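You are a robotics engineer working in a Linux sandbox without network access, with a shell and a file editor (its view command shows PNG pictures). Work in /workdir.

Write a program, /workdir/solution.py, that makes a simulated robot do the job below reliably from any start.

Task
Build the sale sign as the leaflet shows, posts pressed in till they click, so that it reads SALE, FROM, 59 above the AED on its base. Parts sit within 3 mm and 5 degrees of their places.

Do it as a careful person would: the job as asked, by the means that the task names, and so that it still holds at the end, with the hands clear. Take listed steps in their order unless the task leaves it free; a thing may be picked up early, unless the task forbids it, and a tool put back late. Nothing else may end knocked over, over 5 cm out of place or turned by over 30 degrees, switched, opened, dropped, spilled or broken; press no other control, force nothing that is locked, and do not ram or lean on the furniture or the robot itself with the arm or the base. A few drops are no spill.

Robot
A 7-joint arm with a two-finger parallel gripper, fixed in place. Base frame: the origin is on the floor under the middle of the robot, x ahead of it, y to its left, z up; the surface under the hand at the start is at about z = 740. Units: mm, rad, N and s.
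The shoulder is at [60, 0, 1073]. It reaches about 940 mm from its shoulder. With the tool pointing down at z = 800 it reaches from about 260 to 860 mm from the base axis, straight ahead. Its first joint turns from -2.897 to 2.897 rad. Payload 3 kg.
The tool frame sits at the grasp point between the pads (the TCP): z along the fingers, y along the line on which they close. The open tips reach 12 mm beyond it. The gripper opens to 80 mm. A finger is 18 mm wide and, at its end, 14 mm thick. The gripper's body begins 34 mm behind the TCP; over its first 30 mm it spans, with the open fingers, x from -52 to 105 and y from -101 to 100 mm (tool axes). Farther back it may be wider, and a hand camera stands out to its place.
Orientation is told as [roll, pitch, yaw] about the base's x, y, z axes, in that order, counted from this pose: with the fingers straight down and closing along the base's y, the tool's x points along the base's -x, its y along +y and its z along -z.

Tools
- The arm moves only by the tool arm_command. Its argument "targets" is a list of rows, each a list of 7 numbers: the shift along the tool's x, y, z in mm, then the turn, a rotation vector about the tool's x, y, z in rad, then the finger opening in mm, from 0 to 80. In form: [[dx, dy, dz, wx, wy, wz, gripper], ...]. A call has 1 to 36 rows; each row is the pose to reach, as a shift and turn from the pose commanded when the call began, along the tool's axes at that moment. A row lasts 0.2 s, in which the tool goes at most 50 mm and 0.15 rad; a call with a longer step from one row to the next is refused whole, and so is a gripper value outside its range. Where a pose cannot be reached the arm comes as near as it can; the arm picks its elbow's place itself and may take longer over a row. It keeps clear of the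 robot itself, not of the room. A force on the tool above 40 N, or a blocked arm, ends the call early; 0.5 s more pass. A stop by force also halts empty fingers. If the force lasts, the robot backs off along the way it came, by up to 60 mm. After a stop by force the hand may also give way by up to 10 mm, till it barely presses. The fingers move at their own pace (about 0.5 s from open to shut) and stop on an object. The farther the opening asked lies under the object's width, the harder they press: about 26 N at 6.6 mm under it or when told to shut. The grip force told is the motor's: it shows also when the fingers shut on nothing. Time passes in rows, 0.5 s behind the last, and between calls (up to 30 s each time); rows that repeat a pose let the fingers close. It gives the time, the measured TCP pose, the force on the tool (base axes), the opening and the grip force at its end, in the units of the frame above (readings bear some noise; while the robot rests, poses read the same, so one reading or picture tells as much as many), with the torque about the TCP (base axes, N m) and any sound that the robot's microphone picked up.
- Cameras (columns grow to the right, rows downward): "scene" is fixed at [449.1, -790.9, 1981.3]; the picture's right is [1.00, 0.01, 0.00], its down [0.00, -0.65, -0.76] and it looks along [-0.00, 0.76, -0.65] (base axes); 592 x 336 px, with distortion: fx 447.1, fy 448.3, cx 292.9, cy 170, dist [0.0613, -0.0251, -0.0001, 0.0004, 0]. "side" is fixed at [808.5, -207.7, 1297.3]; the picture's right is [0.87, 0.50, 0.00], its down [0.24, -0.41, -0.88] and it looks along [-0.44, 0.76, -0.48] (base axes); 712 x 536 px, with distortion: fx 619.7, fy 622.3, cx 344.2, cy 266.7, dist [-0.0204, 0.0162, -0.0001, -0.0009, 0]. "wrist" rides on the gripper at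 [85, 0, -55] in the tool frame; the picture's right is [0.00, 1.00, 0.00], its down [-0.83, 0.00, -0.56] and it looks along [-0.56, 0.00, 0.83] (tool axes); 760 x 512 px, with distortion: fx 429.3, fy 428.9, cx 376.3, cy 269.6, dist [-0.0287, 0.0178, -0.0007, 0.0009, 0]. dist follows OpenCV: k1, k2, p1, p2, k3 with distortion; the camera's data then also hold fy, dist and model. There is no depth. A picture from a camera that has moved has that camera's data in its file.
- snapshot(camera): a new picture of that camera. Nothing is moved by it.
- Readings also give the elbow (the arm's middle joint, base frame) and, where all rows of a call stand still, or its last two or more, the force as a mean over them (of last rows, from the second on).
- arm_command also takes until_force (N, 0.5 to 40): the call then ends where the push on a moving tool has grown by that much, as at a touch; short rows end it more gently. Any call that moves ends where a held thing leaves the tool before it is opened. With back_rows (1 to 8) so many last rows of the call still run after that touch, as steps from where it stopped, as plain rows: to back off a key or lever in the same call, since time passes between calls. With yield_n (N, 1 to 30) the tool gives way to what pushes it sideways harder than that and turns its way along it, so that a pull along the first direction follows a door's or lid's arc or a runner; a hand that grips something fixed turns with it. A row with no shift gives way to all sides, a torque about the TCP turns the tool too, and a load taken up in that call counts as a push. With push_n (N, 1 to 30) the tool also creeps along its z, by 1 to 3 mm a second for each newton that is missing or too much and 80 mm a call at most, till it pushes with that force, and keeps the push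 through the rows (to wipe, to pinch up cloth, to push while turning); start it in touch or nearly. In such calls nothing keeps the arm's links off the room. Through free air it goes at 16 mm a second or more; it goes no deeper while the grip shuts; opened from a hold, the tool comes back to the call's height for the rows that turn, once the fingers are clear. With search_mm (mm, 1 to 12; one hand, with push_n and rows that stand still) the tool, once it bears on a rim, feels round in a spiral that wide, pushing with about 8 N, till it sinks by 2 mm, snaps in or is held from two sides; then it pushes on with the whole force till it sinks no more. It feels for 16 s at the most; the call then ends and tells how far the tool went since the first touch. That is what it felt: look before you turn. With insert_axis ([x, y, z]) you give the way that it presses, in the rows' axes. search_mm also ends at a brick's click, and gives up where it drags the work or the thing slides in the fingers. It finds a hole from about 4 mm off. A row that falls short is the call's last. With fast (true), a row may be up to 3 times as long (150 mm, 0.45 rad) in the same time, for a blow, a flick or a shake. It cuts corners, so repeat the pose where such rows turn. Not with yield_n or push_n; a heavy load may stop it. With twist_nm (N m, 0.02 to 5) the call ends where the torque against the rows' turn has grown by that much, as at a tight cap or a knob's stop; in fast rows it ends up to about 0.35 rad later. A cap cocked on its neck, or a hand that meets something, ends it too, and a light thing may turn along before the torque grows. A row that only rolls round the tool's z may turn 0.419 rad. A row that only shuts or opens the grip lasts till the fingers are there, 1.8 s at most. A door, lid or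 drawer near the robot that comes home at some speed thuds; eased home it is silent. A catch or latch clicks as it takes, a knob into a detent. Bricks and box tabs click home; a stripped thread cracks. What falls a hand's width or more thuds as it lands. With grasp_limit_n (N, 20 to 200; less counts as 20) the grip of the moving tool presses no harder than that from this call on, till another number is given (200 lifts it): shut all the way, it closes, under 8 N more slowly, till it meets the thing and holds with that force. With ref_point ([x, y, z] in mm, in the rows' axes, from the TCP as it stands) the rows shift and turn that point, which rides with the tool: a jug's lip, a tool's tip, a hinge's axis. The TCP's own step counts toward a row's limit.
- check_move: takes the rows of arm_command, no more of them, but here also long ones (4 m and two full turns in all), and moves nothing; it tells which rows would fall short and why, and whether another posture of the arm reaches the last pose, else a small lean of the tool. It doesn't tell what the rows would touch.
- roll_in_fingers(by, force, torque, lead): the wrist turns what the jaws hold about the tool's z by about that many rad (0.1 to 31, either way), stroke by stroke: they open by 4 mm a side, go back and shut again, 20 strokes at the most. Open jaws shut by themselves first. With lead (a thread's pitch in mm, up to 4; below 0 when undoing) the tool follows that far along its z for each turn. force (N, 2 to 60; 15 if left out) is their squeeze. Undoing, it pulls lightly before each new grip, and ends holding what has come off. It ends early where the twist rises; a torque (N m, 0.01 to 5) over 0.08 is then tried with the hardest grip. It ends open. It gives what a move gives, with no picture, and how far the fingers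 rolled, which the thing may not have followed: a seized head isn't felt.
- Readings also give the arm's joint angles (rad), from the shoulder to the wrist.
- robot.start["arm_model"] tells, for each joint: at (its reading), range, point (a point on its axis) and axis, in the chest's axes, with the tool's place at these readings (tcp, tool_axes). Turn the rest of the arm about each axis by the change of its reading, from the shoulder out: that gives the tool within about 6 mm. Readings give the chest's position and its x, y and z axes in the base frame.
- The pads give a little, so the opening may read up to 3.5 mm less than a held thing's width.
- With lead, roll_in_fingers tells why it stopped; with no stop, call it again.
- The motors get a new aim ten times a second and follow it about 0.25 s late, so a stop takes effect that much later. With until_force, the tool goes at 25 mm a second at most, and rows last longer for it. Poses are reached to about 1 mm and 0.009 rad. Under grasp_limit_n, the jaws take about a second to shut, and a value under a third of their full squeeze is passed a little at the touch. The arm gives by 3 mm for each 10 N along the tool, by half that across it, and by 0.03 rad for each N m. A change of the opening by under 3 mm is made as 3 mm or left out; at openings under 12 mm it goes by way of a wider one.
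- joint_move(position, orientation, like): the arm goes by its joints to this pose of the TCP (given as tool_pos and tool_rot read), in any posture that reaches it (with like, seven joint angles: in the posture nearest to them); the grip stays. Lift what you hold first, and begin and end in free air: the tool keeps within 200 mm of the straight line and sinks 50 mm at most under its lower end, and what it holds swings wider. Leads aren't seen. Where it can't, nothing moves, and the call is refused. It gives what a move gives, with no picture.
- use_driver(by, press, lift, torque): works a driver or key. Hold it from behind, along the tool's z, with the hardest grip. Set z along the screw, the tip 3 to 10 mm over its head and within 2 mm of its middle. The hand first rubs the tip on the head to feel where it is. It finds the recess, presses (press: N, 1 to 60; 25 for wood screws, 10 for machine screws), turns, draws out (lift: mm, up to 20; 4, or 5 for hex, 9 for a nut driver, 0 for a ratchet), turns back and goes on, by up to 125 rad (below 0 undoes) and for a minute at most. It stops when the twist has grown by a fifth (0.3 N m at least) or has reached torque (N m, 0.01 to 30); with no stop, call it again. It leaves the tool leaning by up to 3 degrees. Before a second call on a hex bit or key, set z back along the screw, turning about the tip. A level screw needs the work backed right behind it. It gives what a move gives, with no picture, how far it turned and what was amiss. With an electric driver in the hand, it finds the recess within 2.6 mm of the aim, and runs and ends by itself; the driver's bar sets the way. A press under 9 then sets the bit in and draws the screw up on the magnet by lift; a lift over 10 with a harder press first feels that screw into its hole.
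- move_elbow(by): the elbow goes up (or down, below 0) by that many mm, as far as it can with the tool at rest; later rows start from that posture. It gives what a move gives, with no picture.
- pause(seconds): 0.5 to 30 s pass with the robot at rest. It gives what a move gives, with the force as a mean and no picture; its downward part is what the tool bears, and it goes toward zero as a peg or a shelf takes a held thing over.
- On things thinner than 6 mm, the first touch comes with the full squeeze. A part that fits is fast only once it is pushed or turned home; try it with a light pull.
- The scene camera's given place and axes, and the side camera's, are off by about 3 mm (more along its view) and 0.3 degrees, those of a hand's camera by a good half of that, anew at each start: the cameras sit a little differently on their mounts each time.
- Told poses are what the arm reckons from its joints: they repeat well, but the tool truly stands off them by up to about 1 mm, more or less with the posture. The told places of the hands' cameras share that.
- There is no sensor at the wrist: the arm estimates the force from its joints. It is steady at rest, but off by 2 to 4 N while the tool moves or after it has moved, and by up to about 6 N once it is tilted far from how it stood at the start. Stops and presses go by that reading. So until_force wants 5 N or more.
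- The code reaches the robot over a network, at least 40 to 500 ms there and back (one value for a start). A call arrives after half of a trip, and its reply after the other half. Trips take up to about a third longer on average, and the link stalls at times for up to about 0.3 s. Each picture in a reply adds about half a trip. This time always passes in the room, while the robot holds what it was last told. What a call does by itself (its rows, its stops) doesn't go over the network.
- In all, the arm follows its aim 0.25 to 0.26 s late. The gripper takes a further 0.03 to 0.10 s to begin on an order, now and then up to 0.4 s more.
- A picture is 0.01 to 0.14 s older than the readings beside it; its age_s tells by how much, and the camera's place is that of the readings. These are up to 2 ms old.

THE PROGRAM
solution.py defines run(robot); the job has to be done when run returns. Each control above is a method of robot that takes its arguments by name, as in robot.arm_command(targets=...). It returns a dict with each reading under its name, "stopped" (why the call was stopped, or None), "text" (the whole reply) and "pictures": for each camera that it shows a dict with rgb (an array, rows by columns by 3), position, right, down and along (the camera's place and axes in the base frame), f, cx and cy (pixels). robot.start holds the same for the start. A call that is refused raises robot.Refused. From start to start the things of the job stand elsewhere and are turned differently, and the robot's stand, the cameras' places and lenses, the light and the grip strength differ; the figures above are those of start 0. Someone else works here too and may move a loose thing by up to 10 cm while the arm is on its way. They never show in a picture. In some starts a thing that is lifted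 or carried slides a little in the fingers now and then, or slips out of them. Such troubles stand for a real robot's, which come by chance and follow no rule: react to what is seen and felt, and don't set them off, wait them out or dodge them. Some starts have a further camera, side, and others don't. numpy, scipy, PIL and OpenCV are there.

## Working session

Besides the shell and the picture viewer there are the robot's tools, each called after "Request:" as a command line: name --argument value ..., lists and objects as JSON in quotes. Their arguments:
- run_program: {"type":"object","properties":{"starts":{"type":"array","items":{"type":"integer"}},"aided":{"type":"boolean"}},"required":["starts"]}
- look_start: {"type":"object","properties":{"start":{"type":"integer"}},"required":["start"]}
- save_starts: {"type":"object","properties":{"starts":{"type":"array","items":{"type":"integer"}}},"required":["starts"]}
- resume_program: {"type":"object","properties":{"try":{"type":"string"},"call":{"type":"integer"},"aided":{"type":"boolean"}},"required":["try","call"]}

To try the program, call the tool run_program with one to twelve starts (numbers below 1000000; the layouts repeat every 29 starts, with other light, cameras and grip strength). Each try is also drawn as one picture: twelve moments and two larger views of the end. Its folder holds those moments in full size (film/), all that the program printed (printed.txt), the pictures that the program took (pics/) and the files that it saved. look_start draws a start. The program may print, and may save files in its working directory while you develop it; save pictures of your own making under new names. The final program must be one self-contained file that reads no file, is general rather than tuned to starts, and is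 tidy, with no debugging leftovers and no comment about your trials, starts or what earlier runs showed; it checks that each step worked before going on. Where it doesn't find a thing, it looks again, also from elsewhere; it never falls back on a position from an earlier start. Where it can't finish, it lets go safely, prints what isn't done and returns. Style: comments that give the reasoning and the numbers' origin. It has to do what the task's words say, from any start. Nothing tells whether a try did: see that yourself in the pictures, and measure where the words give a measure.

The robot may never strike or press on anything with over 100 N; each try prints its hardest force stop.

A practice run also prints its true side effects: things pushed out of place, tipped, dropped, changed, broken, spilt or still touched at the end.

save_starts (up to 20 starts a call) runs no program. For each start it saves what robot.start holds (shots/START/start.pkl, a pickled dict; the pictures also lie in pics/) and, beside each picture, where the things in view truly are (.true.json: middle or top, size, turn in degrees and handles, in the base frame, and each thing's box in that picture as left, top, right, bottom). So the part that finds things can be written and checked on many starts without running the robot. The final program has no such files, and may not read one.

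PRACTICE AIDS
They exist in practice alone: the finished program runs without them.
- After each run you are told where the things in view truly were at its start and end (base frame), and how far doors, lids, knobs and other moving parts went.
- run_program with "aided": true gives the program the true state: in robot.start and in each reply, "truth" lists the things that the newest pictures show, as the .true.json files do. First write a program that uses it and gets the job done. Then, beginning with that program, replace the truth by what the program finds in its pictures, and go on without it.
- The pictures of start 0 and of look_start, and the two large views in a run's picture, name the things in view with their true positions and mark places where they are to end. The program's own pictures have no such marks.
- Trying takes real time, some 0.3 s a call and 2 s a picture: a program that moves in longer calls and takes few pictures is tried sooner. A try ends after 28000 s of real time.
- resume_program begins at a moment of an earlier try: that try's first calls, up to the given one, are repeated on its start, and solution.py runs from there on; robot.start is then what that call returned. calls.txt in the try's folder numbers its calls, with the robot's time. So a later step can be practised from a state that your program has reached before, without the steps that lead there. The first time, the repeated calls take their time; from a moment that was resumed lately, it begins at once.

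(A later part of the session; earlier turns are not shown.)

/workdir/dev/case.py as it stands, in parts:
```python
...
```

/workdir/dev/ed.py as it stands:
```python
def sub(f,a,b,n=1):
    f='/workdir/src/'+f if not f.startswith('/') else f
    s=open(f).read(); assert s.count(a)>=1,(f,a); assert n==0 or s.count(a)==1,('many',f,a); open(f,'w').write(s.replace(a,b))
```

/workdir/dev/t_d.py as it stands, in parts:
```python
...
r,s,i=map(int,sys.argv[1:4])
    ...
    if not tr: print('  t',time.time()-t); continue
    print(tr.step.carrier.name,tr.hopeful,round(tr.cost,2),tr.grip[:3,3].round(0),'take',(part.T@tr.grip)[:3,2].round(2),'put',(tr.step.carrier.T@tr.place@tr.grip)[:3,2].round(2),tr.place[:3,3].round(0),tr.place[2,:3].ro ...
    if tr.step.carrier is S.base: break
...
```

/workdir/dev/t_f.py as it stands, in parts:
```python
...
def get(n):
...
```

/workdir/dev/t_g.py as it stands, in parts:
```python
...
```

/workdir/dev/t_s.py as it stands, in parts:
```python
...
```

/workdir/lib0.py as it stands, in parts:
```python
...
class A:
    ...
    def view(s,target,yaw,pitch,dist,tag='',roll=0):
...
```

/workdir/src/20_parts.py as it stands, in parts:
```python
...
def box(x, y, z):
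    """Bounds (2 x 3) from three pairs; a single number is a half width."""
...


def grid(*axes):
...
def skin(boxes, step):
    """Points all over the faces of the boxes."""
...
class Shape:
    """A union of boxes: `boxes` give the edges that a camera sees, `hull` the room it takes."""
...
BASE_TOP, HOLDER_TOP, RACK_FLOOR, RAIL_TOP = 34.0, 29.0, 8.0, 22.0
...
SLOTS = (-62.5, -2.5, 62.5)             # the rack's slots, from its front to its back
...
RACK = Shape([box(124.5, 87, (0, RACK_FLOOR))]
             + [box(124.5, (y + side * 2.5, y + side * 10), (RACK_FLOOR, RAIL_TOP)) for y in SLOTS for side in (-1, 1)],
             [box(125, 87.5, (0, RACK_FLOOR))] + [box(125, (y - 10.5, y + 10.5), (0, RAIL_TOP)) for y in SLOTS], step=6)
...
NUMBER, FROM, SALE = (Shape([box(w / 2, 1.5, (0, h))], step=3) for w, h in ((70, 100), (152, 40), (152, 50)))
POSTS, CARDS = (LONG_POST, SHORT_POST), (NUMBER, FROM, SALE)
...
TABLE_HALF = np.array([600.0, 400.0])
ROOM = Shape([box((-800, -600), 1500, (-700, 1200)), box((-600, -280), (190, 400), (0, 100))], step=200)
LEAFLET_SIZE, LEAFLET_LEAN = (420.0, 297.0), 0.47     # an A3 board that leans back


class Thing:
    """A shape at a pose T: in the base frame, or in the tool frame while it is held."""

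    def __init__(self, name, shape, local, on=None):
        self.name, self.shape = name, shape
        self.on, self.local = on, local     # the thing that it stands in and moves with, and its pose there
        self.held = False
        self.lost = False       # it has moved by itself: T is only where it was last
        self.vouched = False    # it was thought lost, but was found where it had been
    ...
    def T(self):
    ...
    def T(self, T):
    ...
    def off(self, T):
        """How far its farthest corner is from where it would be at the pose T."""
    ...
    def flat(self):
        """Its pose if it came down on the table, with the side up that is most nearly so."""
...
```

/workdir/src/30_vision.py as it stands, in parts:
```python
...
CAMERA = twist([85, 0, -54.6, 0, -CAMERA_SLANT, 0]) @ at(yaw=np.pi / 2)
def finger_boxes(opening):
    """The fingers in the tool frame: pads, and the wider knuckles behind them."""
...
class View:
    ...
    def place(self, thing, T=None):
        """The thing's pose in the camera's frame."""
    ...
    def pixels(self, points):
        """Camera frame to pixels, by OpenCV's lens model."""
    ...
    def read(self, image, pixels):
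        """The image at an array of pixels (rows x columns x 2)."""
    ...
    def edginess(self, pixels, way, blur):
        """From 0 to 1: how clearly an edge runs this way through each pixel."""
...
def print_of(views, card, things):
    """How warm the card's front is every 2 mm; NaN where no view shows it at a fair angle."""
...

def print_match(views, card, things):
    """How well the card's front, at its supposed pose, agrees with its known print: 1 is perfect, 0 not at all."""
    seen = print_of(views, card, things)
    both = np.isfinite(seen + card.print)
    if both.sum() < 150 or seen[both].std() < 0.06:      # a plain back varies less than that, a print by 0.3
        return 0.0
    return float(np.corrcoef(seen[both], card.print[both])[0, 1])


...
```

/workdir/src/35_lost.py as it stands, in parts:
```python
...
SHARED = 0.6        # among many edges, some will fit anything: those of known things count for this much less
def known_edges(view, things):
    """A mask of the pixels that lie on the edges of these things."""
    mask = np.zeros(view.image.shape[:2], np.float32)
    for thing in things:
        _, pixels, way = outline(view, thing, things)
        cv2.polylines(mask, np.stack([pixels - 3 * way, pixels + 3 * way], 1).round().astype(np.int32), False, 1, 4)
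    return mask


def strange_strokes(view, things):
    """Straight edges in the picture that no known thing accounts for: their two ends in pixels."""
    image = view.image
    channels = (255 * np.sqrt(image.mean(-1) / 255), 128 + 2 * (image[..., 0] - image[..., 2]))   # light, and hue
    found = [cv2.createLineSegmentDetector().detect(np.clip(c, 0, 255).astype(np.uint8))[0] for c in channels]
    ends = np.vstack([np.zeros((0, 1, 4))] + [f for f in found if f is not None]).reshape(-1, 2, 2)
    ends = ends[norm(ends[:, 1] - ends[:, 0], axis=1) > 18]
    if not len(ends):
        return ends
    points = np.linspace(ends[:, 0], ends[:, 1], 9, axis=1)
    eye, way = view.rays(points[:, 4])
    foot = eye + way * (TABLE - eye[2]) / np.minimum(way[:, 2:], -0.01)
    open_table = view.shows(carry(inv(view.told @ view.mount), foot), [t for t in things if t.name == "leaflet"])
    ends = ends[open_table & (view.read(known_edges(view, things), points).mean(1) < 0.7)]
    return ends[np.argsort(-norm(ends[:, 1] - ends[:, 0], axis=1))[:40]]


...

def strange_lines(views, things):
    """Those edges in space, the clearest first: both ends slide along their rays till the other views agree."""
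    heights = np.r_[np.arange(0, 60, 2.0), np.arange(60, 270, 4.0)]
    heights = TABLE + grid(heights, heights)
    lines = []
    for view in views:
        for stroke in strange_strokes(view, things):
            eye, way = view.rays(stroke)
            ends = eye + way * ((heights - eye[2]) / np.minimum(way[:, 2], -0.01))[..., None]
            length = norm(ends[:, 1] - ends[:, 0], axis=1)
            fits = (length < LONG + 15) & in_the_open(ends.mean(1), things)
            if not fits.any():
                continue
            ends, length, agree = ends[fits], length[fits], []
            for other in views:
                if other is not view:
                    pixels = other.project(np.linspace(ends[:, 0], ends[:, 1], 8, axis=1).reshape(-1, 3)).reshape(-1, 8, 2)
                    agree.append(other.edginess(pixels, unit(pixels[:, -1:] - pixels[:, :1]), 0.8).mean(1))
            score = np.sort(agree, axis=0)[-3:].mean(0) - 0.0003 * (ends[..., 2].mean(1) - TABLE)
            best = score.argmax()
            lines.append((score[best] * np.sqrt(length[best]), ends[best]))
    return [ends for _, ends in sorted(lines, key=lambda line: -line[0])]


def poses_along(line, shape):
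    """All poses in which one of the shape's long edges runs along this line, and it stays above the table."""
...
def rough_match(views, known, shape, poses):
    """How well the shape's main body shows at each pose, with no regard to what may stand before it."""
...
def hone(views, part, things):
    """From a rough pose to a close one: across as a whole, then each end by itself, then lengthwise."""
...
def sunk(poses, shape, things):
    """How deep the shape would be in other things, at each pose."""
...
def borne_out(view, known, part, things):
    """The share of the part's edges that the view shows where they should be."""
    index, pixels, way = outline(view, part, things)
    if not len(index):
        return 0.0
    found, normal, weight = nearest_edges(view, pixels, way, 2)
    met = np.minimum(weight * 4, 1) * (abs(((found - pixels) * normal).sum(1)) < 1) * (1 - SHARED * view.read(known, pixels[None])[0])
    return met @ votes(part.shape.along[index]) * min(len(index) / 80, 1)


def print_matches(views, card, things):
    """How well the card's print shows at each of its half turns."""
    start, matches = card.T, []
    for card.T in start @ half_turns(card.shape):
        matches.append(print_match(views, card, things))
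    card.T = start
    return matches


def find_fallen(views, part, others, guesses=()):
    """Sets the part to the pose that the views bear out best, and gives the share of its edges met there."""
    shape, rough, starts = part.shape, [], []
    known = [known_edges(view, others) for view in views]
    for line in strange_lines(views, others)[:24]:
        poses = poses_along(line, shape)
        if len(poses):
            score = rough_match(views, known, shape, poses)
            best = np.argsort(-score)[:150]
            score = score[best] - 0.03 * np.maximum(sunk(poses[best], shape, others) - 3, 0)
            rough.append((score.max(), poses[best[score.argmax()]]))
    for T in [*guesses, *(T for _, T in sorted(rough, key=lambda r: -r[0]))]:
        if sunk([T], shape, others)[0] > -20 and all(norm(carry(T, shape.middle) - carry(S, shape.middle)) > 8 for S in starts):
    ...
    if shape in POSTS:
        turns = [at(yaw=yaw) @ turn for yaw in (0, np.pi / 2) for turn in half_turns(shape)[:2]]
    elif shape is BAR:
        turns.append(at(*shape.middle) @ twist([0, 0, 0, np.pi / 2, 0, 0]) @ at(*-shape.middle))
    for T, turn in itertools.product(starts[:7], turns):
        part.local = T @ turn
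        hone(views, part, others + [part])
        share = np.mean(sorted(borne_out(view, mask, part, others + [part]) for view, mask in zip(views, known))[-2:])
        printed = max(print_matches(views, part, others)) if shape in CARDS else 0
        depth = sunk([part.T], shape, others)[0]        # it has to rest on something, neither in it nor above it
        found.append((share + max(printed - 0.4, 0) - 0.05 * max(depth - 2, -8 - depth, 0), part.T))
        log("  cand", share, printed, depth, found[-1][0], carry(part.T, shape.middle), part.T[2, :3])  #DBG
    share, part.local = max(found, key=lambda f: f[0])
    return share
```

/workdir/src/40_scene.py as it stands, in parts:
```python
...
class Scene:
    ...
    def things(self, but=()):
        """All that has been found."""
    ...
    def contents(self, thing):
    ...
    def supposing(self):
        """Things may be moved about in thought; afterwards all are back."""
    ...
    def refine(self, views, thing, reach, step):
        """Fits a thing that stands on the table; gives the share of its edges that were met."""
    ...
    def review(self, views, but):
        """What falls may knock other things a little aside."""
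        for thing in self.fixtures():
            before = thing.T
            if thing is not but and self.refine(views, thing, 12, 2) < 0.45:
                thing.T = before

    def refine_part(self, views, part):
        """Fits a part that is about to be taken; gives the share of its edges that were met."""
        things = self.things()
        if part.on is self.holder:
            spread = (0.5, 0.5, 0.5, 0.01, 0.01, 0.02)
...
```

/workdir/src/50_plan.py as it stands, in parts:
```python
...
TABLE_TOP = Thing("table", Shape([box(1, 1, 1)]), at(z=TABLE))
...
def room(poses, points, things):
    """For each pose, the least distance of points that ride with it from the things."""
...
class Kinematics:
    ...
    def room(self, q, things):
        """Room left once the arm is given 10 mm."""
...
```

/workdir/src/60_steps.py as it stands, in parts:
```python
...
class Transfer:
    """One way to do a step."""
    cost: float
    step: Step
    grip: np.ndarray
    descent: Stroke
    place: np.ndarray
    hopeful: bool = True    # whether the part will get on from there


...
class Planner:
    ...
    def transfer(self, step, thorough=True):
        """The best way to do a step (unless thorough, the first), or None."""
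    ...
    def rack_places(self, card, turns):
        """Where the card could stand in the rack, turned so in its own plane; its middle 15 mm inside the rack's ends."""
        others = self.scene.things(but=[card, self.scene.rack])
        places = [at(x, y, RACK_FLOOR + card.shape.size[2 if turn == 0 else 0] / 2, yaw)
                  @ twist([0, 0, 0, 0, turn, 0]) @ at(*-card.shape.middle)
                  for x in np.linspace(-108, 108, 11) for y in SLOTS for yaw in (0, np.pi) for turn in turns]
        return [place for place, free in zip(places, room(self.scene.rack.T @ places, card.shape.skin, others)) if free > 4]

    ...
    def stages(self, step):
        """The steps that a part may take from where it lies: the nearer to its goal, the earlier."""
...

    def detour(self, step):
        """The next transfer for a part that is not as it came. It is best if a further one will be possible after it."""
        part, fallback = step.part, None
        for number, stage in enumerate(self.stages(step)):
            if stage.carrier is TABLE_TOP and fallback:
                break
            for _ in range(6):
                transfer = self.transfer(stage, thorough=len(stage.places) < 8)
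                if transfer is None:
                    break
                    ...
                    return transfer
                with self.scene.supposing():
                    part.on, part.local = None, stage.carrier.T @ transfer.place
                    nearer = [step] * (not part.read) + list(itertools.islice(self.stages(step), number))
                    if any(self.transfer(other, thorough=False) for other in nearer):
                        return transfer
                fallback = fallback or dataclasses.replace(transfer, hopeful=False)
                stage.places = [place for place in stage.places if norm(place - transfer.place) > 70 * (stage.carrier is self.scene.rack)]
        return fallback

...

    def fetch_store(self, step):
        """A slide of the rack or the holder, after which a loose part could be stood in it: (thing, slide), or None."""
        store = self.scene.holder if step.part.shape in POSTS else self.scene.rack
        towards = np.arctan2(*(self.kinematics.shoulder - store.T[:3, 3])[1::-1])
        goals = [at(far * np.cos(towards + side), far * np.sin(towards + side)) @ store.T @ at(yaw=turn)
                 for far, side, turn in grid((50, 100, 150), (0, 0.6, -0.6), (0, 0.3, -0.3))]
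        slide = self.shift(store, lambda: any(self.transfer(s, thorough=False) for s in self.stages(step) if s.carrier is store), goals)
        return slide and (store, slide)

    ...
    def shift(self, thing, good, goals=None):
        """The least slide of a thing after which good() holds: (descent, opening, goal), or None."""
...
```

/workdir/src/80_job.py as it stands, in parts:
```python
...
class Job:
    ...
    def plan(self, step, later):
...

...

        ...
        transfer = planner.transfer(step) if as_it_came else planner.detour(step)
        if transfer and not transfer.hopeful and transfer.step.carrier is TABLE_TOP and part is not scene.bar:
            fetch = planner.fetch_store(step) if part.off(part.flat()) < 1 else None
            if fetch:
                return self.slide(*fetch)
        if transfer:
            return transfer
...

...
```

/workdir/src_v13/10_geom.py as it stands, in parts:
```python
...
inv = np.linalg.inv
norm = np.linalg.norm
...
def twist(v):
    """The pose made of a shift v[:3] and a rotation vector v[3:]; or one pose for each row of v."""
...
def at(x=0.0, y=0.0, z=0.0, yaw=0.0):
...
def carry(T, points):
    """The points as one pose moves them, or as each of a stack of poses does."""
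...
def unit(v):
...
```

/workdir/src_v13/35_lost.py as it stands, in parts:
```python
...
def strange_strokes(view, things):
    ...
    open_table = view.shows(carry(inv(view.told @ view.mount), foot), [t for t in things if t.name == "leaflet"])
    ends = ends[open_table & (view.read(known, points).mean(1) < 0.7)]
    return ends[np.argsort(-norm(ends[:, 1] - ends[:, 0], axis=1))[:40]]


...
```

View /workdir/v/sheet.png

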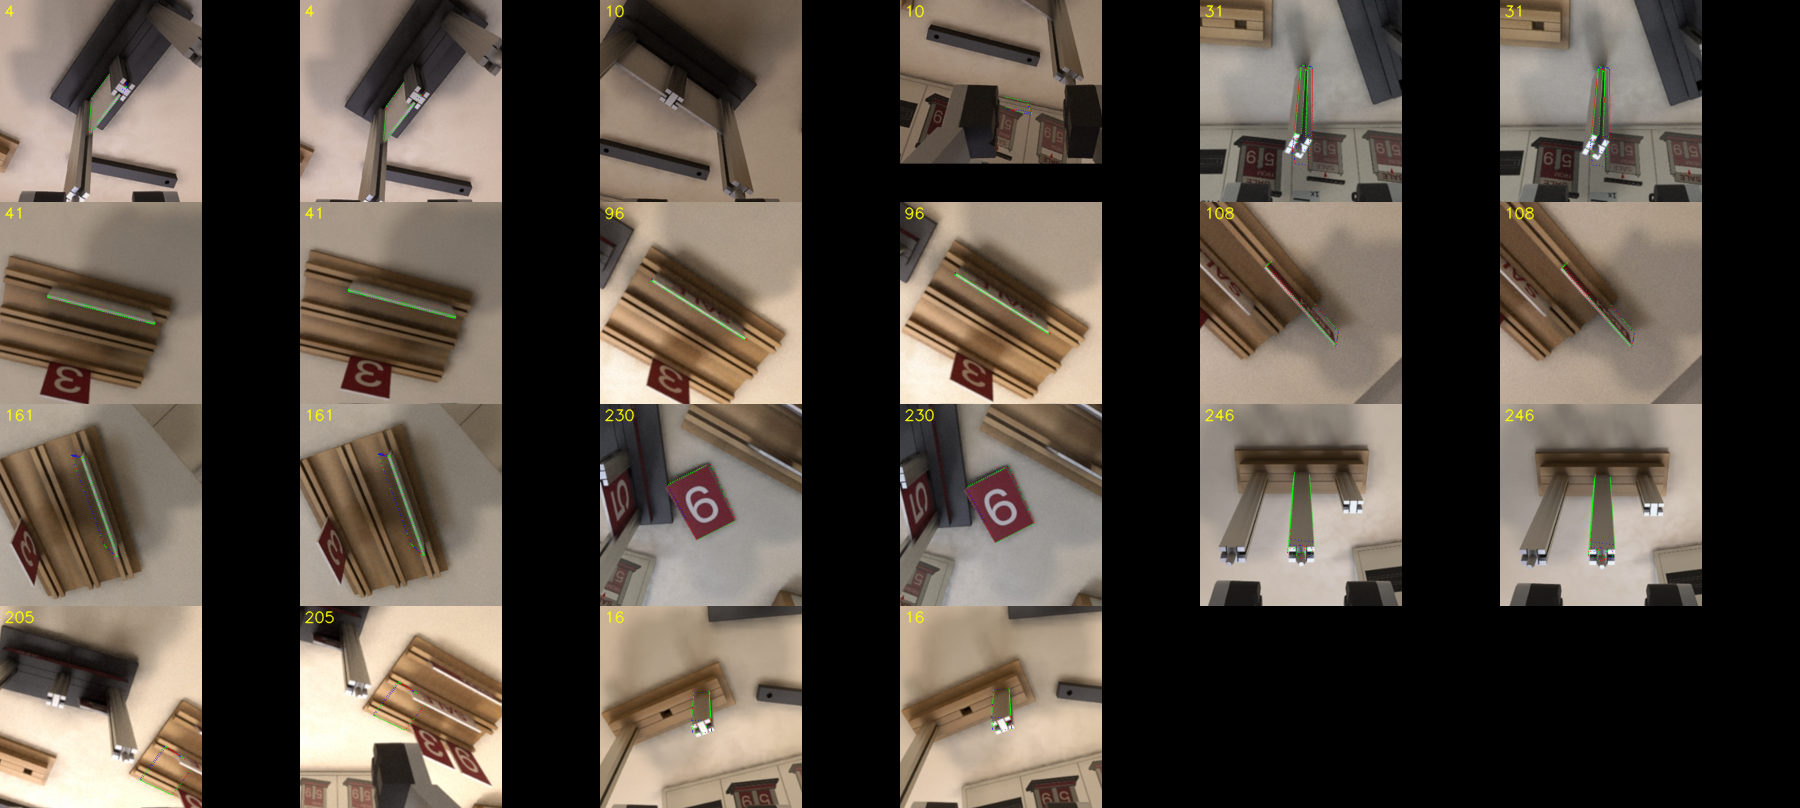

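```bash
cd /workdir/dev && python t_s.py 25 13 "(37,38,39)" 5 | head -24; cat > /tmp/t.py <<'E'
import sys; sys.path.insert(0,'/workdir/dev')
from t_f import *
c,views,S,part,last=get(205); O=S.things(); known=[known_edges(v,O) for v in views]
for lean in (0.244,-0.244):
    part.local=at(429,459,803,np.radians(-58))@twist([0,0,0,lean,0,0])@at(0,0,-50)
    print(rough_match(views,known,part.shape,part.T[None]),sunk([part.T],part.shape,O),[round(borne_out(v,k,part,O+[part]),2) for v,k in zip(views,known)],print_matches(views,part,O))
    hone(views,part,O+[part]); print(carry(part.T,part.shape.middle),[round(borne_out(v,k,part,O+[part]),2) for v,k in zip(views,known)],print_matches(views,part,O))
E
python /tmp/t.py
```

```text
0 [645. 338. 760. 567. 496. 746.]
1 [595. 477. 776. 654. 368. 772.]
2 [702. 646. 748. 574. 761. 740.]
3 [636. 334. 768. 570. 498. 740.]
4 [489. 628. 740. 441. 751. 740.]
5 [463. 275. 740. 366. 417. 740.]
6 [766. 426. 744. 672. 590. 752.]
7 [448. 304. 740. 348. 447. 740.]
8 [729. 506. 740. 678. 600. 740.]
9 [600. 455. 876. 742. 412. 760.]
10 [448. 294. 744. 382. 390. 752.]
11 [368. 794. 848. 384. 827. 772.]
12 [771. 431. 740. 701. 560. 740.]
13 [529. 312. 758. 526. 311. 860.]
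14 [406. 794. 748. 403. 785. 828.]
15 [707. 501. 762. 663. 595. 756.]
16 [300. 305. 740. 436. 196. 790.]
17 [857. 519. 746. 719. 522. 828.]
18 [615. 396. 756. 588. 448. 756.]
19 [449. 625. 820. 433. 690. 804.]
20 [504. 331. 770. 498. 336. 904.]
21 [406. 584. 868. 383. 647. 872.]
22 [446. 606. 748. 425. 656. 788.]
23 [315. 290. 740. 435. 195. 790.]
[0.42] [0.02] [np.float64(0.47), np.float64(0.2), np.float64(0.41)] [0.0, 0.0, 0.0, 0.0]
[429.76 461.19 802.22] [np.float64(0.79), np.float64(0.6), np.float64(0.54)] [0.0, 0.0, 0.0, 0.0]
[0.18] [6.29] [np.float64(0.13), np.float64(0.12), np.float64(0.18)] [-0.04936639856684264, 0.0, -0.057083914215431256, 0.0]
[420.02 427.41 809.15] [np.float64(0.25), np.float64(0.11), np.float64(0.08)] [-0.14634161638086315, 0.0, -0.12478985293630221, 0.0]
```

View /workdir/v/sheet.png

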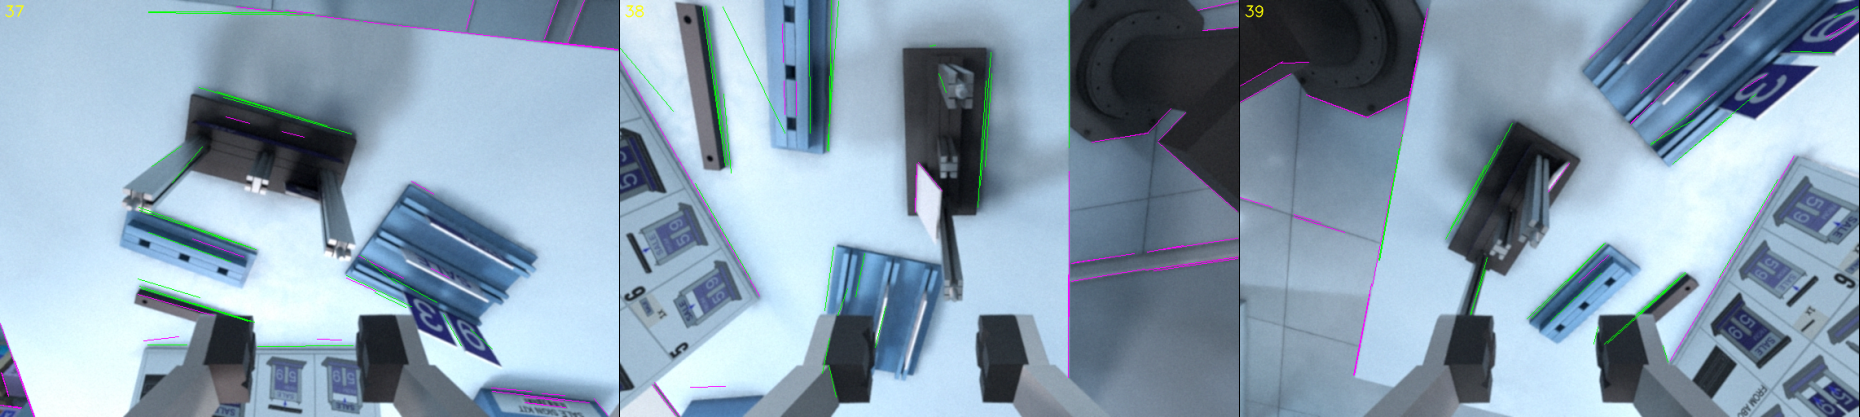

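```bash
cd /workdir/dev && cat > e.py <<'E'
from ed import sub
f='35_lost.py'
sub(f,'''def strange_strokes(view, things):''','''def strange_strokes(view, known, things):''')
sub(f,'view.read(known_edges(view, things), points)','view.read(known, points)')
sub(f,'''def strange_lines(views, things):''','''def strange_lines(views, known, things):''')
sub(f,'''    for view in views:
        for stroke in strange_strokes(view, things):''','''    for view, own in zip(views, known):
        for stroke in strange_strokes(view, own, things):''')
sub(f,'''            for other in views:
                if other is not view:''','''            for other, mask in zip(views, known):
                if other is not view:''')
sub(f,'''                    agree.append(other.edginess(pixels, unit(pixels[:, -1:] - pixels[:, :1]), 0.8).mean(1))''',
'''                    shown = other.edginess(pixels, unit(pixels[:, -1:] - pixels[:, :1]), 0.8)
                    agree.append((shown * (1 - SHARED * other.read(mask, pixels))).mean(1))''')
sub(f,'''    known = [known_edges(view, others) for view in views]
    for line in strange_lines(views, others)[:24]:''','''    rim = Thing("rim", RIM, next(t.T for t in others if t.shape is ROOM))
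    known = [known_edges(view, others + [rim]) for view in views]
    for line in strange_lines(views, known, others)[:36]:''')
sub('20_parts.py','''LEAFLET_SIZE,''','''RIM = Shape([box(*TABLE_HALF, (-1, 0))], step=6)
LEAFLET_SIZE,''')
E
python e.py && timeout 560 python t_f.py new
```

```text
131 good 118 weak [] false [(10, 251), (31, 7), (51, 12), (68, 9), (96, 278), (127, 187), (151, 228), (161, 9), (251, 7)] miss [16, 41, 205, 220] t 4.600042563358336
```

```bash
cd /workdir/dev && cat > /tmp/t.py <<'E'
import sys; sys.path.insert(0,'/workdir/dev')
from t_f import *
for n in (205,96,127,151,41,220):
    c,views,S,part,last=get(n); O=S.things(); rim=Thing('rim',RIM,S.room.T); known=[known_edges(v,O+[rim]) for v in views]
    L=strange_lines(views,known,O); print(n,c[:5],np.round(c[5]),len(L))
    out=[]
    for i,l in enumerate(L[:60]):
        poses=poses_along(l,part.shape)
        if not len(poses): continue
        sc=rough_match(views,known,part.shape,poses); best=np.argsort(-sc)[:150]; s2=sc[best]-0.03*np.maximum(sunk(poses[best],part.shape,O)-3,0)
        T=poses[best[s2.argmax()]]; d=norm(carry(poses,part.shape.middle)[:,0] -c[5],axis=-1) if False else norm(carry(poses,[part.shape.middle])[:,0]-c[5],axis=-1)
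        out.append((round(float(s2.max()),2),i,int(norm(carry(T,part.shape.middle)-c[5])),int(d.min())))
    print(sorted(out,reverse=True)[:14]); print('  near',[o for o in out if o[3]<8])
E
python /tmp/t.py;  python t_g.py "[96,127,151,41,220,205]"
```

```text
205 (25, 13, (37, 38, 39), '5', 1) [429. 459. 803.] 116
[(0.47, 37, 307, 305), (0.44, 21, 333, 318), (0.44, 18, 306, 301), (0.43, 38, 300, 222), (0.43, 28, 327, 319), (0.42, 54, 299, 246), (0.42, 31, 337, 319), (0.42, 12, 298, 240), (0.41, 32, 177, 121), (0.41, 11, 177, 167), (0.4, 39, 182, 172), (0.4, 24, 300, 255), (0.39, 17, 182, 163), (0.39, 13, 155, 146)]
  near [(0.3, 22, 9, 3), (0.32, 25, 7, 4), (0.34, 26, 12, 2)]
96 (23, 13, (150, 151, 152), 'SALE', 1) [298. 581. 773.] 120
[(0.45, 34, 268, 245), (0.44, 5, 319, 304), (0.42, 21, 13, 9), (0.41, 24, 137, 51), (0.41, 3, 33, 10), (0.41, 1, 24, 8), (0.39, 25, 138, 43), (0.39, 19, 111, 110), (0.39, 7, 13, 10), (0.39, 2, 47, 10), (0.39, 0, 12, 8), (0.38, 43, 62, 23), (0.38, 10, 145, 112), (0.35, 38, 83, 62)]
  near []
127 (23, 15, (117, 118, 119), 'FROM', 1) [495. 421. 774.] 120
[(0.44, 21, 175, 123), (0.44, 4, 49, 27), (0.43, 28, 198, 120), (0.43, 12, 234, 228), (0.43, 9, 7, 1), (0.43, 8, 219, 192), (0.42, 37, 208, 178), (0.42, 30, 218, 186), (0.42, 5, 6, 1), (0.41, 17, 192, 161), (0.41, 1, 6, 6), (0.4, 40, 217, 184), (0.4, 35, 14, 12), (0.4, 23, 215, 194)]
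  near [(0.41, 1, 6, 6), (0.42, 5, 6, 1), (0.37, 6, 4, 2), (0.43, 9, 7, 1), (0.4, 14, 35, 3)]
151 (23, 16, (105, 106, 107), '9', 1) [230. 498. 742.] 95
[(0.7, 10, 1, 1), (0.69, 26, 1, 1), (0.69, 9, 1, 1), (0.68, 12, 0, 0), (0.68, 8, 0, 0), (0.68, 4, 4, 1), (0.67, 23, 2, 1), (0.67, 19, 1, 1), (0.67, 11, 1, 1), (0.66, 48, 1, 1), (0.66, 35, 0, 0), (0.66, 33, 3, 0), (0.66, 21, 1, 1), (0.66, 17, 0, 0)]
  near [(0.66, 0, 1, 1), (0.66, 1, 0, 0), (0.66, 2, 1, 1), (0.66, 3, 2, 1), (0.68, 4, 4, 1), (0.65, 5, 2, 1), (0.66, 6, 1, 1), (0.66, 7, 4, 1), (0.68, 8, 0, 0), (0.69, 9, 1, 1), (0.7, 10, 1, 1), (0.67, 11, 1, 1), (0.68, 12, 0, 0), (0.64, 15, 2, 1), (0.66, 17, 0, 0), (0.67, 19, 1, 1), (0.64, 20, 2, 2), (0.66, 21, 1, 1), (0.64, 22, 2, 1), (0.67, 23, 2, 1), (0.69, 26, 1, 1), (0.65, 30, 0, 0), (0.66, 33, 3, 0), (0.66, 35, 0, 0), (0.63, 36, 2, 0), (0.66, 48, 1, 1)]
41 (22, 22, (87, 88, 89), 'SALE', 1) [ 82. 653. 773.] 113
[(0.41, 2, 50, 16), (0.41, 0, 49, 18), (0.36, 45, 140, 96), (0.36, 3, 46, 14), (0.35, 34, 146, 60), (0.34, 23, 74, 64), (0.34, 22, 80, 24), (0.34, 21, 78, 22), (0.34, 6, 61, 33), (0.34, 1, 112, 106), (0.33, 17, 78, 23), (0.32, 41, 124, 107), (0.32, 39, 162, 61), (0.32, 8, 148, 91)]
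  near []
220 (25, 18, (89, 90, 91), 'SALE', 1) [583. 333. 824.] 107
[(0.42, 4, 254, 224), (0.41, 22, 331, 291), (0.39, 12, 249, 215), (0.38, 44, 322, 229), (0.37, 30, 123, 64), (0.35, 46, 126, 104), (0.35, 19, 110, 37), (0.35, 10, 118, 112), (0.35, 2, 132, 122), (0.34, 34, 107, 90), (0.34, 33, 94, 83), (0.34, 27, 103, 55), (0.34, 21, 103, 53), (0.34, 5, 314, 275)]
  near [(0.33, 7, 2, 2), (0.31, 13, 3, 1), (0.28, 14, 6, 1), (0.31, 16, 2, 2), (0.32, 26, 21, 2), (0.3, 35, 55, 1), (0.31, 50, 79, 5), (0.3, 52, 80, 3)]
96 (23, 13, (150, 151, 152), 'SALE', 1) [298. 581. 773.] 0 -> 0.61 [530. 729. 803.]
127 (23, 15, (117, 118, 119), 'FROM', 1) [495. 421. 774.] 0 -> 0.62 [672. 469. 813.]
151 (23, 16, (105, 106, 107), '9', 1) [230. 498. 742.] 90 -> 0.84 [163. 709. 797.]
41 (22, 22, (87, 88, 89), 'SALE', 1) [ 82. 653. 773.] 0 -> 0.39 [-83. 525. 817.]
220 (25, 18, (89, 90, 91), 'SALE', 1) [583. 333. 824.] 90 -> 0.27 [692. 371. 791.]
205 (25, 13, (37, 38, 39), '5', 1) [429. 459. 803.] 14 -> 0.39 [414. 772. 794.]
```

View /workdir/v/sheet.png

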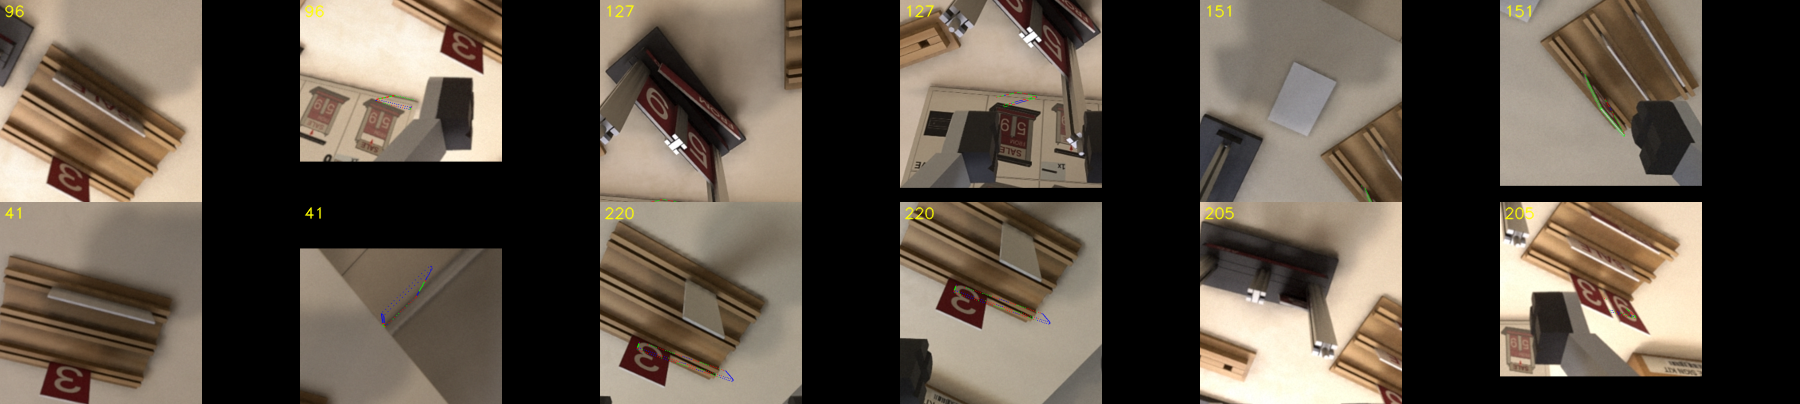

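```bash
cd /workdir/dev && cat > e.py <<'E'
from ed import sub
f='35_lost.py'
sub(f,'''    """A mask of the pixels that lie on the edges of these things."""
    mask = np.zeros(view.image.shape[:2], np.float32)
''','''    """A mask of the pixels that lie on the edges or the print of these things, or on the fingers."""
    mask = np.zeros(view.image.shape[:2], np.float32)
    blocks = [carry(inv(CAMERA @ view.mount), grid(*block.T)) for block in finger_boxes(view.opening)]
    blocks += [carry(view.place(t), t.shape.skin) for t in things if t.name == "leaflet" or t.shape in CARDS]
    for block in blocks:
        if (block[:, 2] > 20).any():
            cv2.fillConvexPoly(mask, cv2.convexHull(view.pixels(block[block[:, 2] > 20]).round().astype(np.int32)), 1)
''')
sub(f,'''    for line in strange_lines(views, known, others)[:36]:
        poses = poses_along(line, shape)
        if len(poses):
''','''    choices = [poses_along(line, shape) for line in strange_lines(views, known, others)[:36]]
    if shape in CARDS:      # it may stand in any slot of the rack, upright or on end
        rack = next(t.T for t in others if t.shape is RACK)
        choices += [rack @ [in_slot(shape, x, y, 0, turn) for x in range(-120, 121, 2)] for y in SLOTS for turn in (0, np.pi / 2)]
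    for poses in choices:
        if len(poses):
''')
sub(f,'''        printed = max(print_matches(views, part, others)) if shape in CARDS else 0
''','''        printed = max(print_matches(views, part, others)) if shape in CARDS else 0
        if any(max(print_matches(views, part, others, t.print)) > max(printed, 0.5) for t in others if t.shape is shape is NUMBER):
            continue        # that is one of the other numbers
''')
sub(f,'''def print_matches(views, card, things):''','''def print_matches(views, card, things, known=None):''')
sub(f,'''print_match(views, card, things))''','''print_match(views, card, things, known))''')
sub(f,'''    """How well the card's print shows at each of its half turns."""''','''    """The print_match at each of the card's half turns."""''')
f='30_vision.py'
sub(f,'''def print_match(views, card, things):
    """How well the card's front, at its supposed pose, agrees with its known print: 1 is perfect, 0 not at all."""
    seen = print_of(views, card, things)
    both = np.isfinite(seen + card.print)
''','''def print_match(views, card, things, known=None):
    """How well the card's front, at its supposed pose, agrees with its own print (or that one): 1 is perfect, 0 not at all."""
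    seen, known = print_of(views, card, things), card.print if known is None else known
    both = np.isfinite(seen + known)
''')
sub(f,'card.print[both]','known[both]')
sub('20_parts.py','''class Thing:''','''def in_slot(shape, x, y, yaw, turn):
    """The pose in the rack of a card that stands there, turned in its own plane by quarters."""
    return at(x, y, RACK_FLOOR + shape.size[0 if turn else 2] / 2, yaw) @ twist([0, 0, 0, 0, turn, 0]) @ at(*-shape.middle)


class Thing:''')
sub('60_steps.py','''        places = [at(x, y, RACK_FLOOR + card.shape.size[2 if turn == 0 else 0] / 2, yaw)
                  @ twist([0, 0, 0, 0, turn, 0]) @ at(*-card.shape.middle)
                  for x in np.linspace(-108, 108, 11) for y in SLOTS for yaw in (0, np.pi) for turn in turns]
''','''        places = [in_slot(card.shape, *spot) for spot in grid(np.linspace(-108, 108, 11), SLOTS, (0, np.pi), turns)]
''')
sub('40_scene.py','''            if thing is not but and self.refine(views, thing, 12, 2) < 0.45:
                thing.T = before
''','''            if thing is not but and self.refine(views, thing, 12, 2) < 0.45:
                thing.T = before
        for card in self.contents(self.rack):
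            before = card.T
            if card is not but and self.refine_part(views, card) < 0.6:
                card.T = before
''')
E
python e.py && timeout 570 python t_f.py new
```

```text
131 good 121 weak [] false [(29, 125), (51, 8), (68, 9), (86, 360), (96, 6), (133, 449), (145, 334), (246, 12)] miss [10, 16] t 5.238014834527751
```

```bash
cd /workdir/dev && python t_g.py "[86,133,145]" v | cut -c1-130;  python t_g.py "[29,86,133,145,51,68]"
```

```text
  cand 0.7167146985321478 0.0 0.03085930896509126 0.7167146985321478 [220.2  687.28 797.95] [-0.01  0.08 -1.  ]
  cand 0.7137160917502828 0.0 -0.08124122362710295 0.7137160917502828 [220.17 687.34 798.05] [-0.    0.08 -1.  ]
  cand 0.7105394689820359 0.0 -0.09228206433817832 0.7105394689820359 [220.13 687.35 798.06] [-0.    0.08 -1.  ]
  cand 0.7344860972202261 0.0 -5.911410686188333 0.7344860972202261 [ 355.65 1019.03  799.06] [ 0.11  0.77 -0.63]
  cand 0.7531330278337312 0.0 -10.171403881367723 0.644562833765345 [ 358.92 1002.53  806.09] [-0.16  0.77 -0.62]
  cand 0.38374693551497596 0.06950393301297278 1.4561954981481904 0.38374693551497596 [233.75 667.69 810.28] [-0.96  0.27 -0.1 ]
  cand 0.7938213799222251 0.0 -23.82877992115243 0.0023823838646035433 [370.39 993.01 803.74] [-0.64 -0.77 -0.  ]
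86 (23, 13, (59, 60, 61), '9', 1) [219. 686. 798.] 4 -> 0.73 [ 356. 1019.  799.]
  cand 0.517875753397603 0.0 2.990637269150625 0.4683438899400717 [129.24 542.78 818.73] [1.   0.06 0.01]
  cand 0.27287225955648414 0.0 2.600356145710691 0.2428544522709496 [215.21 450.92 751.81] [-0.07  0.92  0.39]
  cand 0.3414498239177733 0.5449264045073067 1.723342884219221 0.48637622842507994 [126.65 529.96 820.92] [-0.97 -0.21  0.09]
  cand 0.33167139596616224 0.0 16.08983877880928 -0.3728205429743018 [169.93 505.25 747.17] [-0.04  0.    1.  ]
  cand 0.21801563314346034 0.0 26.687117302505158 -1.0163402319817976 [252.39 600.34 740.27] [0.09 0.02 1.  ]
  cand 0.5886557104219692 0.0 -6.035349570389826 0.5886557104219692 [562.   642.57 760.62] [ 0.01 -0.79  0.62]
  cand 0.19426910221040655 0.2423827911490165 5.446462460399289 0.02194597919044211 [222.32 538.81 755.3 ] [ 0.01 -0.01  1.  ]
133 (23, 15, (142, 143, 144), 'FROM', 1) [129. 544. 824.] 90 -> 0.59 [562. 643. 761.]
  cand 0.7200248496293478 0.0 -6.101144307648269 0.7200248496293478 [283.11 996.9  799.37] [-0.09 -0.81  0.58]
  cand 0.47088202626478126 0.1825984137708676 -2.5364875865270164 0.47088202626478126 [  3.78 806.29 812.22] [-1.    0.01 -0.03]
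  cand 0.42449391554022586 0.2632993417019377 -2.2472679865492218 0.42449391554022586 [  3.71 806.38 807.98] [-1.    0.03  0.02]
  cand 0.071611269665882 0.44593910124446173 3.2034228514833103 0.05737922833617819 [129.9  850.52 783.54] [-1.    0.03 -0.03]
145 (23, 16, (47, 48, 49), '5', 1) [ -2. 822. 798.] 178 -> 0.72 [283. 997. 799.]
29 (22, 21, (14, 15, 16), 'first long post', 1) [548. 443. 851.] 0 -> 0.43 [624. 367. 792.]
86 (23, 13, (59, 60, 61), '9', 1) [219. 686. 798.] 4 -> 0.73 [ 356. 1019.  799.]
133 (23, 15, (142, 143, 144), 'FROM', 1) [129. 544. 824.] 90 -> 0.59 [562. 643. 761.]
145 (23, 16, (47, 48, 49), '5', 1) [ -2. 822. 798.] 178 -> 0.72 [283. 997. 799.]
51 (22, 23, (109, 110, 111), 'SALE', 1) [358. 454. 799.] 0 -> 0.6 [364. 454. 793.]
68 (22, 26, (39, 40, 41), 'short post', 1) [519. 503. 798.] 0 -> 0.55 [517. 502. 816.]
```

View /workdir/v/sheet.png

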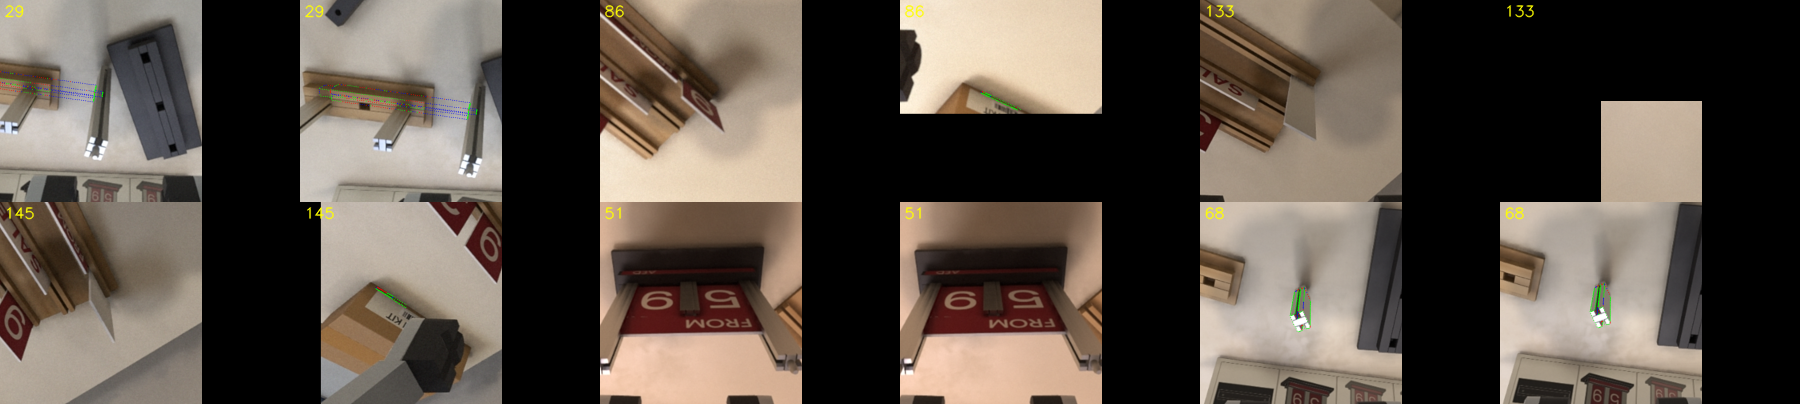

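```bash
cd /workdir/dev && cat > e.py <<'E'
from ed import sub
f='35_lost.py'
sub(f,'''    for block in blocks:
''','''    blocks += [carry(view.place(t), skin(ROOM.boxes[1:], 50)) for t in things if t.shape is ROOM]
    for block in blocks:
''')
sub(f,'min(len(index) / 80, 1)','min(len(index) / len(part.shape.edge) / 0.4, 1)')
E
python e.py && timeout 575 python t_f.py new
```

```text
131 good 125 weak [] false [(51, 8), (96, 6), (145, 22), (246, 12)] miss [10, 16] t 5.446853768734532
```

```bash
cd /workdir/dev && sed -n '/1142 #167 lies/,/1254/p' ../runs/025_start10/log.txt | grep -v "cand\| way" | cut -c1-200; python t_d.py 25 3 57
```

```text
 1142 #167 lies None True [0.00 1.00 0.00] [503.6 370.7 751.0]
 1142 #167 plan table 1.30 [0.00 4.00 8.00] [0.00 -1.00 0.00] [477.1 235.7 50.5] [0.00 0.68 -0.73]
 1161 #168 check top bar 0.99 [-0.50 0.00 -0.31 0.00 -1.45 0.00]
 1165 #169 grasp off [-0.44 0.48 0.24 -2.91 -0.75 -2.46] 15.70
 1169 #169   !! (heard: thud stopped in row 5: the held thing left the tool; the commanded pose is now the measured one)
 1171 #169 TROUBLE the top bar slipped out of the fingers
 1171 #169 search top bar [503.0 371.3 921.2]
 1187 #172 found 3 0.61 [511.4 334.4 751.4] (([512.0 338.0 751.0] 90))
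 1203 #175 found 3 0.49 [511.8 334.9 752.3] (([512.0 338.0 751.0] 90))
 1203 #175 lies None True [0.01 0.07 1.00] [511.8 334.9 752.3]
 1203 #175 plan base 0.55 [28.0 -0.00 15.0] [0.00 0.00 -1.00] [0.00 0.00 226.0] [0.00 0.00 -1.00]
 1213 #176 check top bar 0.33 [0.17 -0.24 0.00 -0.00 0.00 -0.89]
 1213 #176 TROUBLE the top bar is not where it was
 1213 #176 search top bar [511.8 334.9 752.3]
 1229 #179 found 3 0.55 [511.4 334.4 751.6] (([512.0 338.0 751.0] 90))
 1244 #182 found 3 0.50 [511.2 337.0 752.5] (([512.0 338.0 751.0] 90))
 1244 #182 lies None True [0.02 0.02 1.00] [511.2 337.0 752.5]
 1244 #182 plan base 0.26 [28.0 -0.00 15.0] [0.00 0.00 -1.00] [0.00 0.00 226.0] [0.00 0.00 -1.00]
 1254 #183 check top bar 0.31 [0.83 3.05 -0.00 -0.00 -0.00 -33.6]
5 [-1.   -0.   -0.01] [428. 709. 782.] True
card rack False 1.07 [-31.   0.  30.] take [-0.31  0.25 -0.92] put [-0.3   0.25 -0.92] [58. 62. 43.] [-1.  0.  0.] t 3.5
card rack False 0.97 [-31.   0.  30.] take [-0.3   0.25 -0.92] put [-0.3   0.25 -0.92] [58. 62. 43.] [-1.  0.  0.] t 3.7
card rack False 0.97 [-31.   0.  30.] take [-0.3   0.25 -0.92] put [-0.3   0.25 -0.92] [58. 62. 43.] [-1.  0.  0.] t 3.8
card rack False 0.97 [-31.   0.  30.] take [-0.3   0.25 -0.92] put [-0.3   0.25 -0.92] [58. 62. 43.] [-1.  0.  0.] t 3.8
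card rack False 0.97 [-31.   0.  30.] take [-0.3   0.25 -0.92] put [-0.3   0.25 -0.92] [58. 62. 43.] [-1.  0.  0.] t 3.8
card rack False 0.97 [-31.   0.  30.] take [-0.3   0.25 -0.92] put [-0.3   0.25 -0.92] [58. 62. 43.] [-1.  0.  0.] t 3.7
card rack False 0.97 [-31.   0.  30.] take [-0.3   0.25 -0.92] put [-0.3   0.25 -0.92] [58. 62. 43.] [-1.  0.  0.] t 3.9
```

```bash
cd /workdir/dev && cat > e.py <<'E'
from ed import sub
f='60_steps.py'
sub(f,'''    hopeful: bool = True    # whether the part will get on from there
''','''    dead_end: int = 0       # the number of its stage, if the part will not get on from there
''')
sub(f,'''        for number, stage in enumerate(self.stages(step)):
            if stage.carrier is TABLE_TOP and fallback:
                break
''','''        for number, stage in enumerate(self.stages(step), 1):
''')
sub(f,'''                    nearer = [step] * (not part.read) + list(itertools.islice(self.stages(step), number))
                    if any(self.transfer(other, thorough=False) for other in nearer):
                        return transfer
                fallback = fallback or dataclasses.replace(transfer, hopeful=False)
''','''                    if self.gets_on(step, fallback.dead_end if fallback else number) or (not part.read and self.transfer(step, thorough=False)):
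                        return transfer
                fallback = fallback or dataclasses.replace(transfer, dead_end=number)
''')
sub(f,'''    def detour(self, step):''','''    def gets_on(self, step, number):
        """Whether the part could be taken to a stage that comes before the one with this number."""
        return any(self.transfer(stage, thorough=False) for stage in itertools.islice(self.stages(step), number - 1))

    def detour(self, step):''')
sub(f,'''    def fetch_store(self, step):
        """A slide of the rack or the holder, after which a loose part could be stood in it: (thing, slide), or None."""
        store = self.scene.holder if step.part.shape in POSTS else self.scene.rack
''','''    def fetch_store(self, step, stuck):
        """A slide of the rack or the holder that leads a loose part out of a dead end: (thing, slide), or None."""
        part = step.part
        store = self.scene.holder if part.shape in POSTS else self.scene.rack
''')
sub(f,'''        slide = self.shift(store, lambda: any(self.transfer(s, thorough=False) for s in self.stages(step) if s.carrier is store), goals)
''','''        with self.scene.supposing():
            if stuck.step.carrier is store:
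                part.on, part.local = store, inv(store.T) @ part.T
            slide = self.shift(store, lambda: self.gets_on(step, stuck.dead_end), goals)
''')
f='80_job.py'
sub(f,'''        if transfer and not transfer.hopeful and transfer.step.carrier is TABLE_TOP and part is not scene.bar:
            fetch = planner.fetch_store(step) if part.off(part.flat()) < 1 else None
            if fetch:
                return self.slide(*fetch)
''','''        if transfer and transfer.dead_end and part is not scene.bar:
            # If the part would only stand there as it stands here, its store is fetched nearer instead.
            alike = (abs((transfer.step.carrier.T @ transfer.place - part.T)[2]) < (0.15, 0.15, 0.15, 4)).all()
            fetch = alike and planner.fetch_store(step, transfer)
            if fetch:
                part.lost = transfer.step.carrier is not TABLE_TOP
                return self.slide(*fetch)
''')
E
python e.py; sed -i 's/tr.hopeful/tr.dead_end/' t_d.py; python t_d.py 25 3 57; python t_d.py 25 3 42; grep -n "lies" ../runs/023_start21/log.txt | head -5
```

```text
5 [-1.   -0.   -0.01] [428. 709. 782.] True
table 0 0.93 [-20.   0.  70.] take [-0.01  0.   -1.  ] put [ 0.  0. -1.] [567.  99.  35.] [-1.  0.  0.] t 4.1
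card rack 0 0.33 [-23.   0.  89.] take [-0.39  0.   -0.92] put [-0.71  0.59 -0.39] [-108.  -62.    8.] [0. 0. 1.] t 0.6
base 0 1.38 [-4.  0. 93.] take [ 0.  0. -1.] put [ 0.  0. -1.] [-41.   0.  34.] [0. 0. 1.] t 0.5
5 [-0.94 -0.01  0.34] [496. 646. 786.] True
table 0 0.6 [-20.   0.  50.] take [ 0.26 -0.22 -0.94] put [ 0.  0. -1.] [567.  99.  35.] [-1.  0.  0.] t 3.7
card rack 0 0.33 [-23.   0.  89.] take [-0.39  0.   -0.92] put [-0.71  0.59 -0.39] [-108.  -62.    8.] [0. 0. 1.] t 0.6
base 0 1.38 [-4.  0. 93.] take [ 0.  0. -1.] put [ 0.  0. -1.] [-41.   0.  34.] [0. 0. 1.] t 0.5
109:  209 #34 lies None False [-0.04 0.92 0.39] [463.1 656.2 762.3]
135:  290 #44 lies None False [0.00 1.00 0.00] [373.3 353.3 741.5]
160:  360 #54 lies None False [0.00 1.00 0.00] [373.3 353.2 741.5]
186:  422 #64 lies None False [0.00 1.00 0.00] [373.8 353.1 741.5]
212:  481 #74 lies None False [0.00 1.00 0.00] [375.0 354.2 741.5]
```

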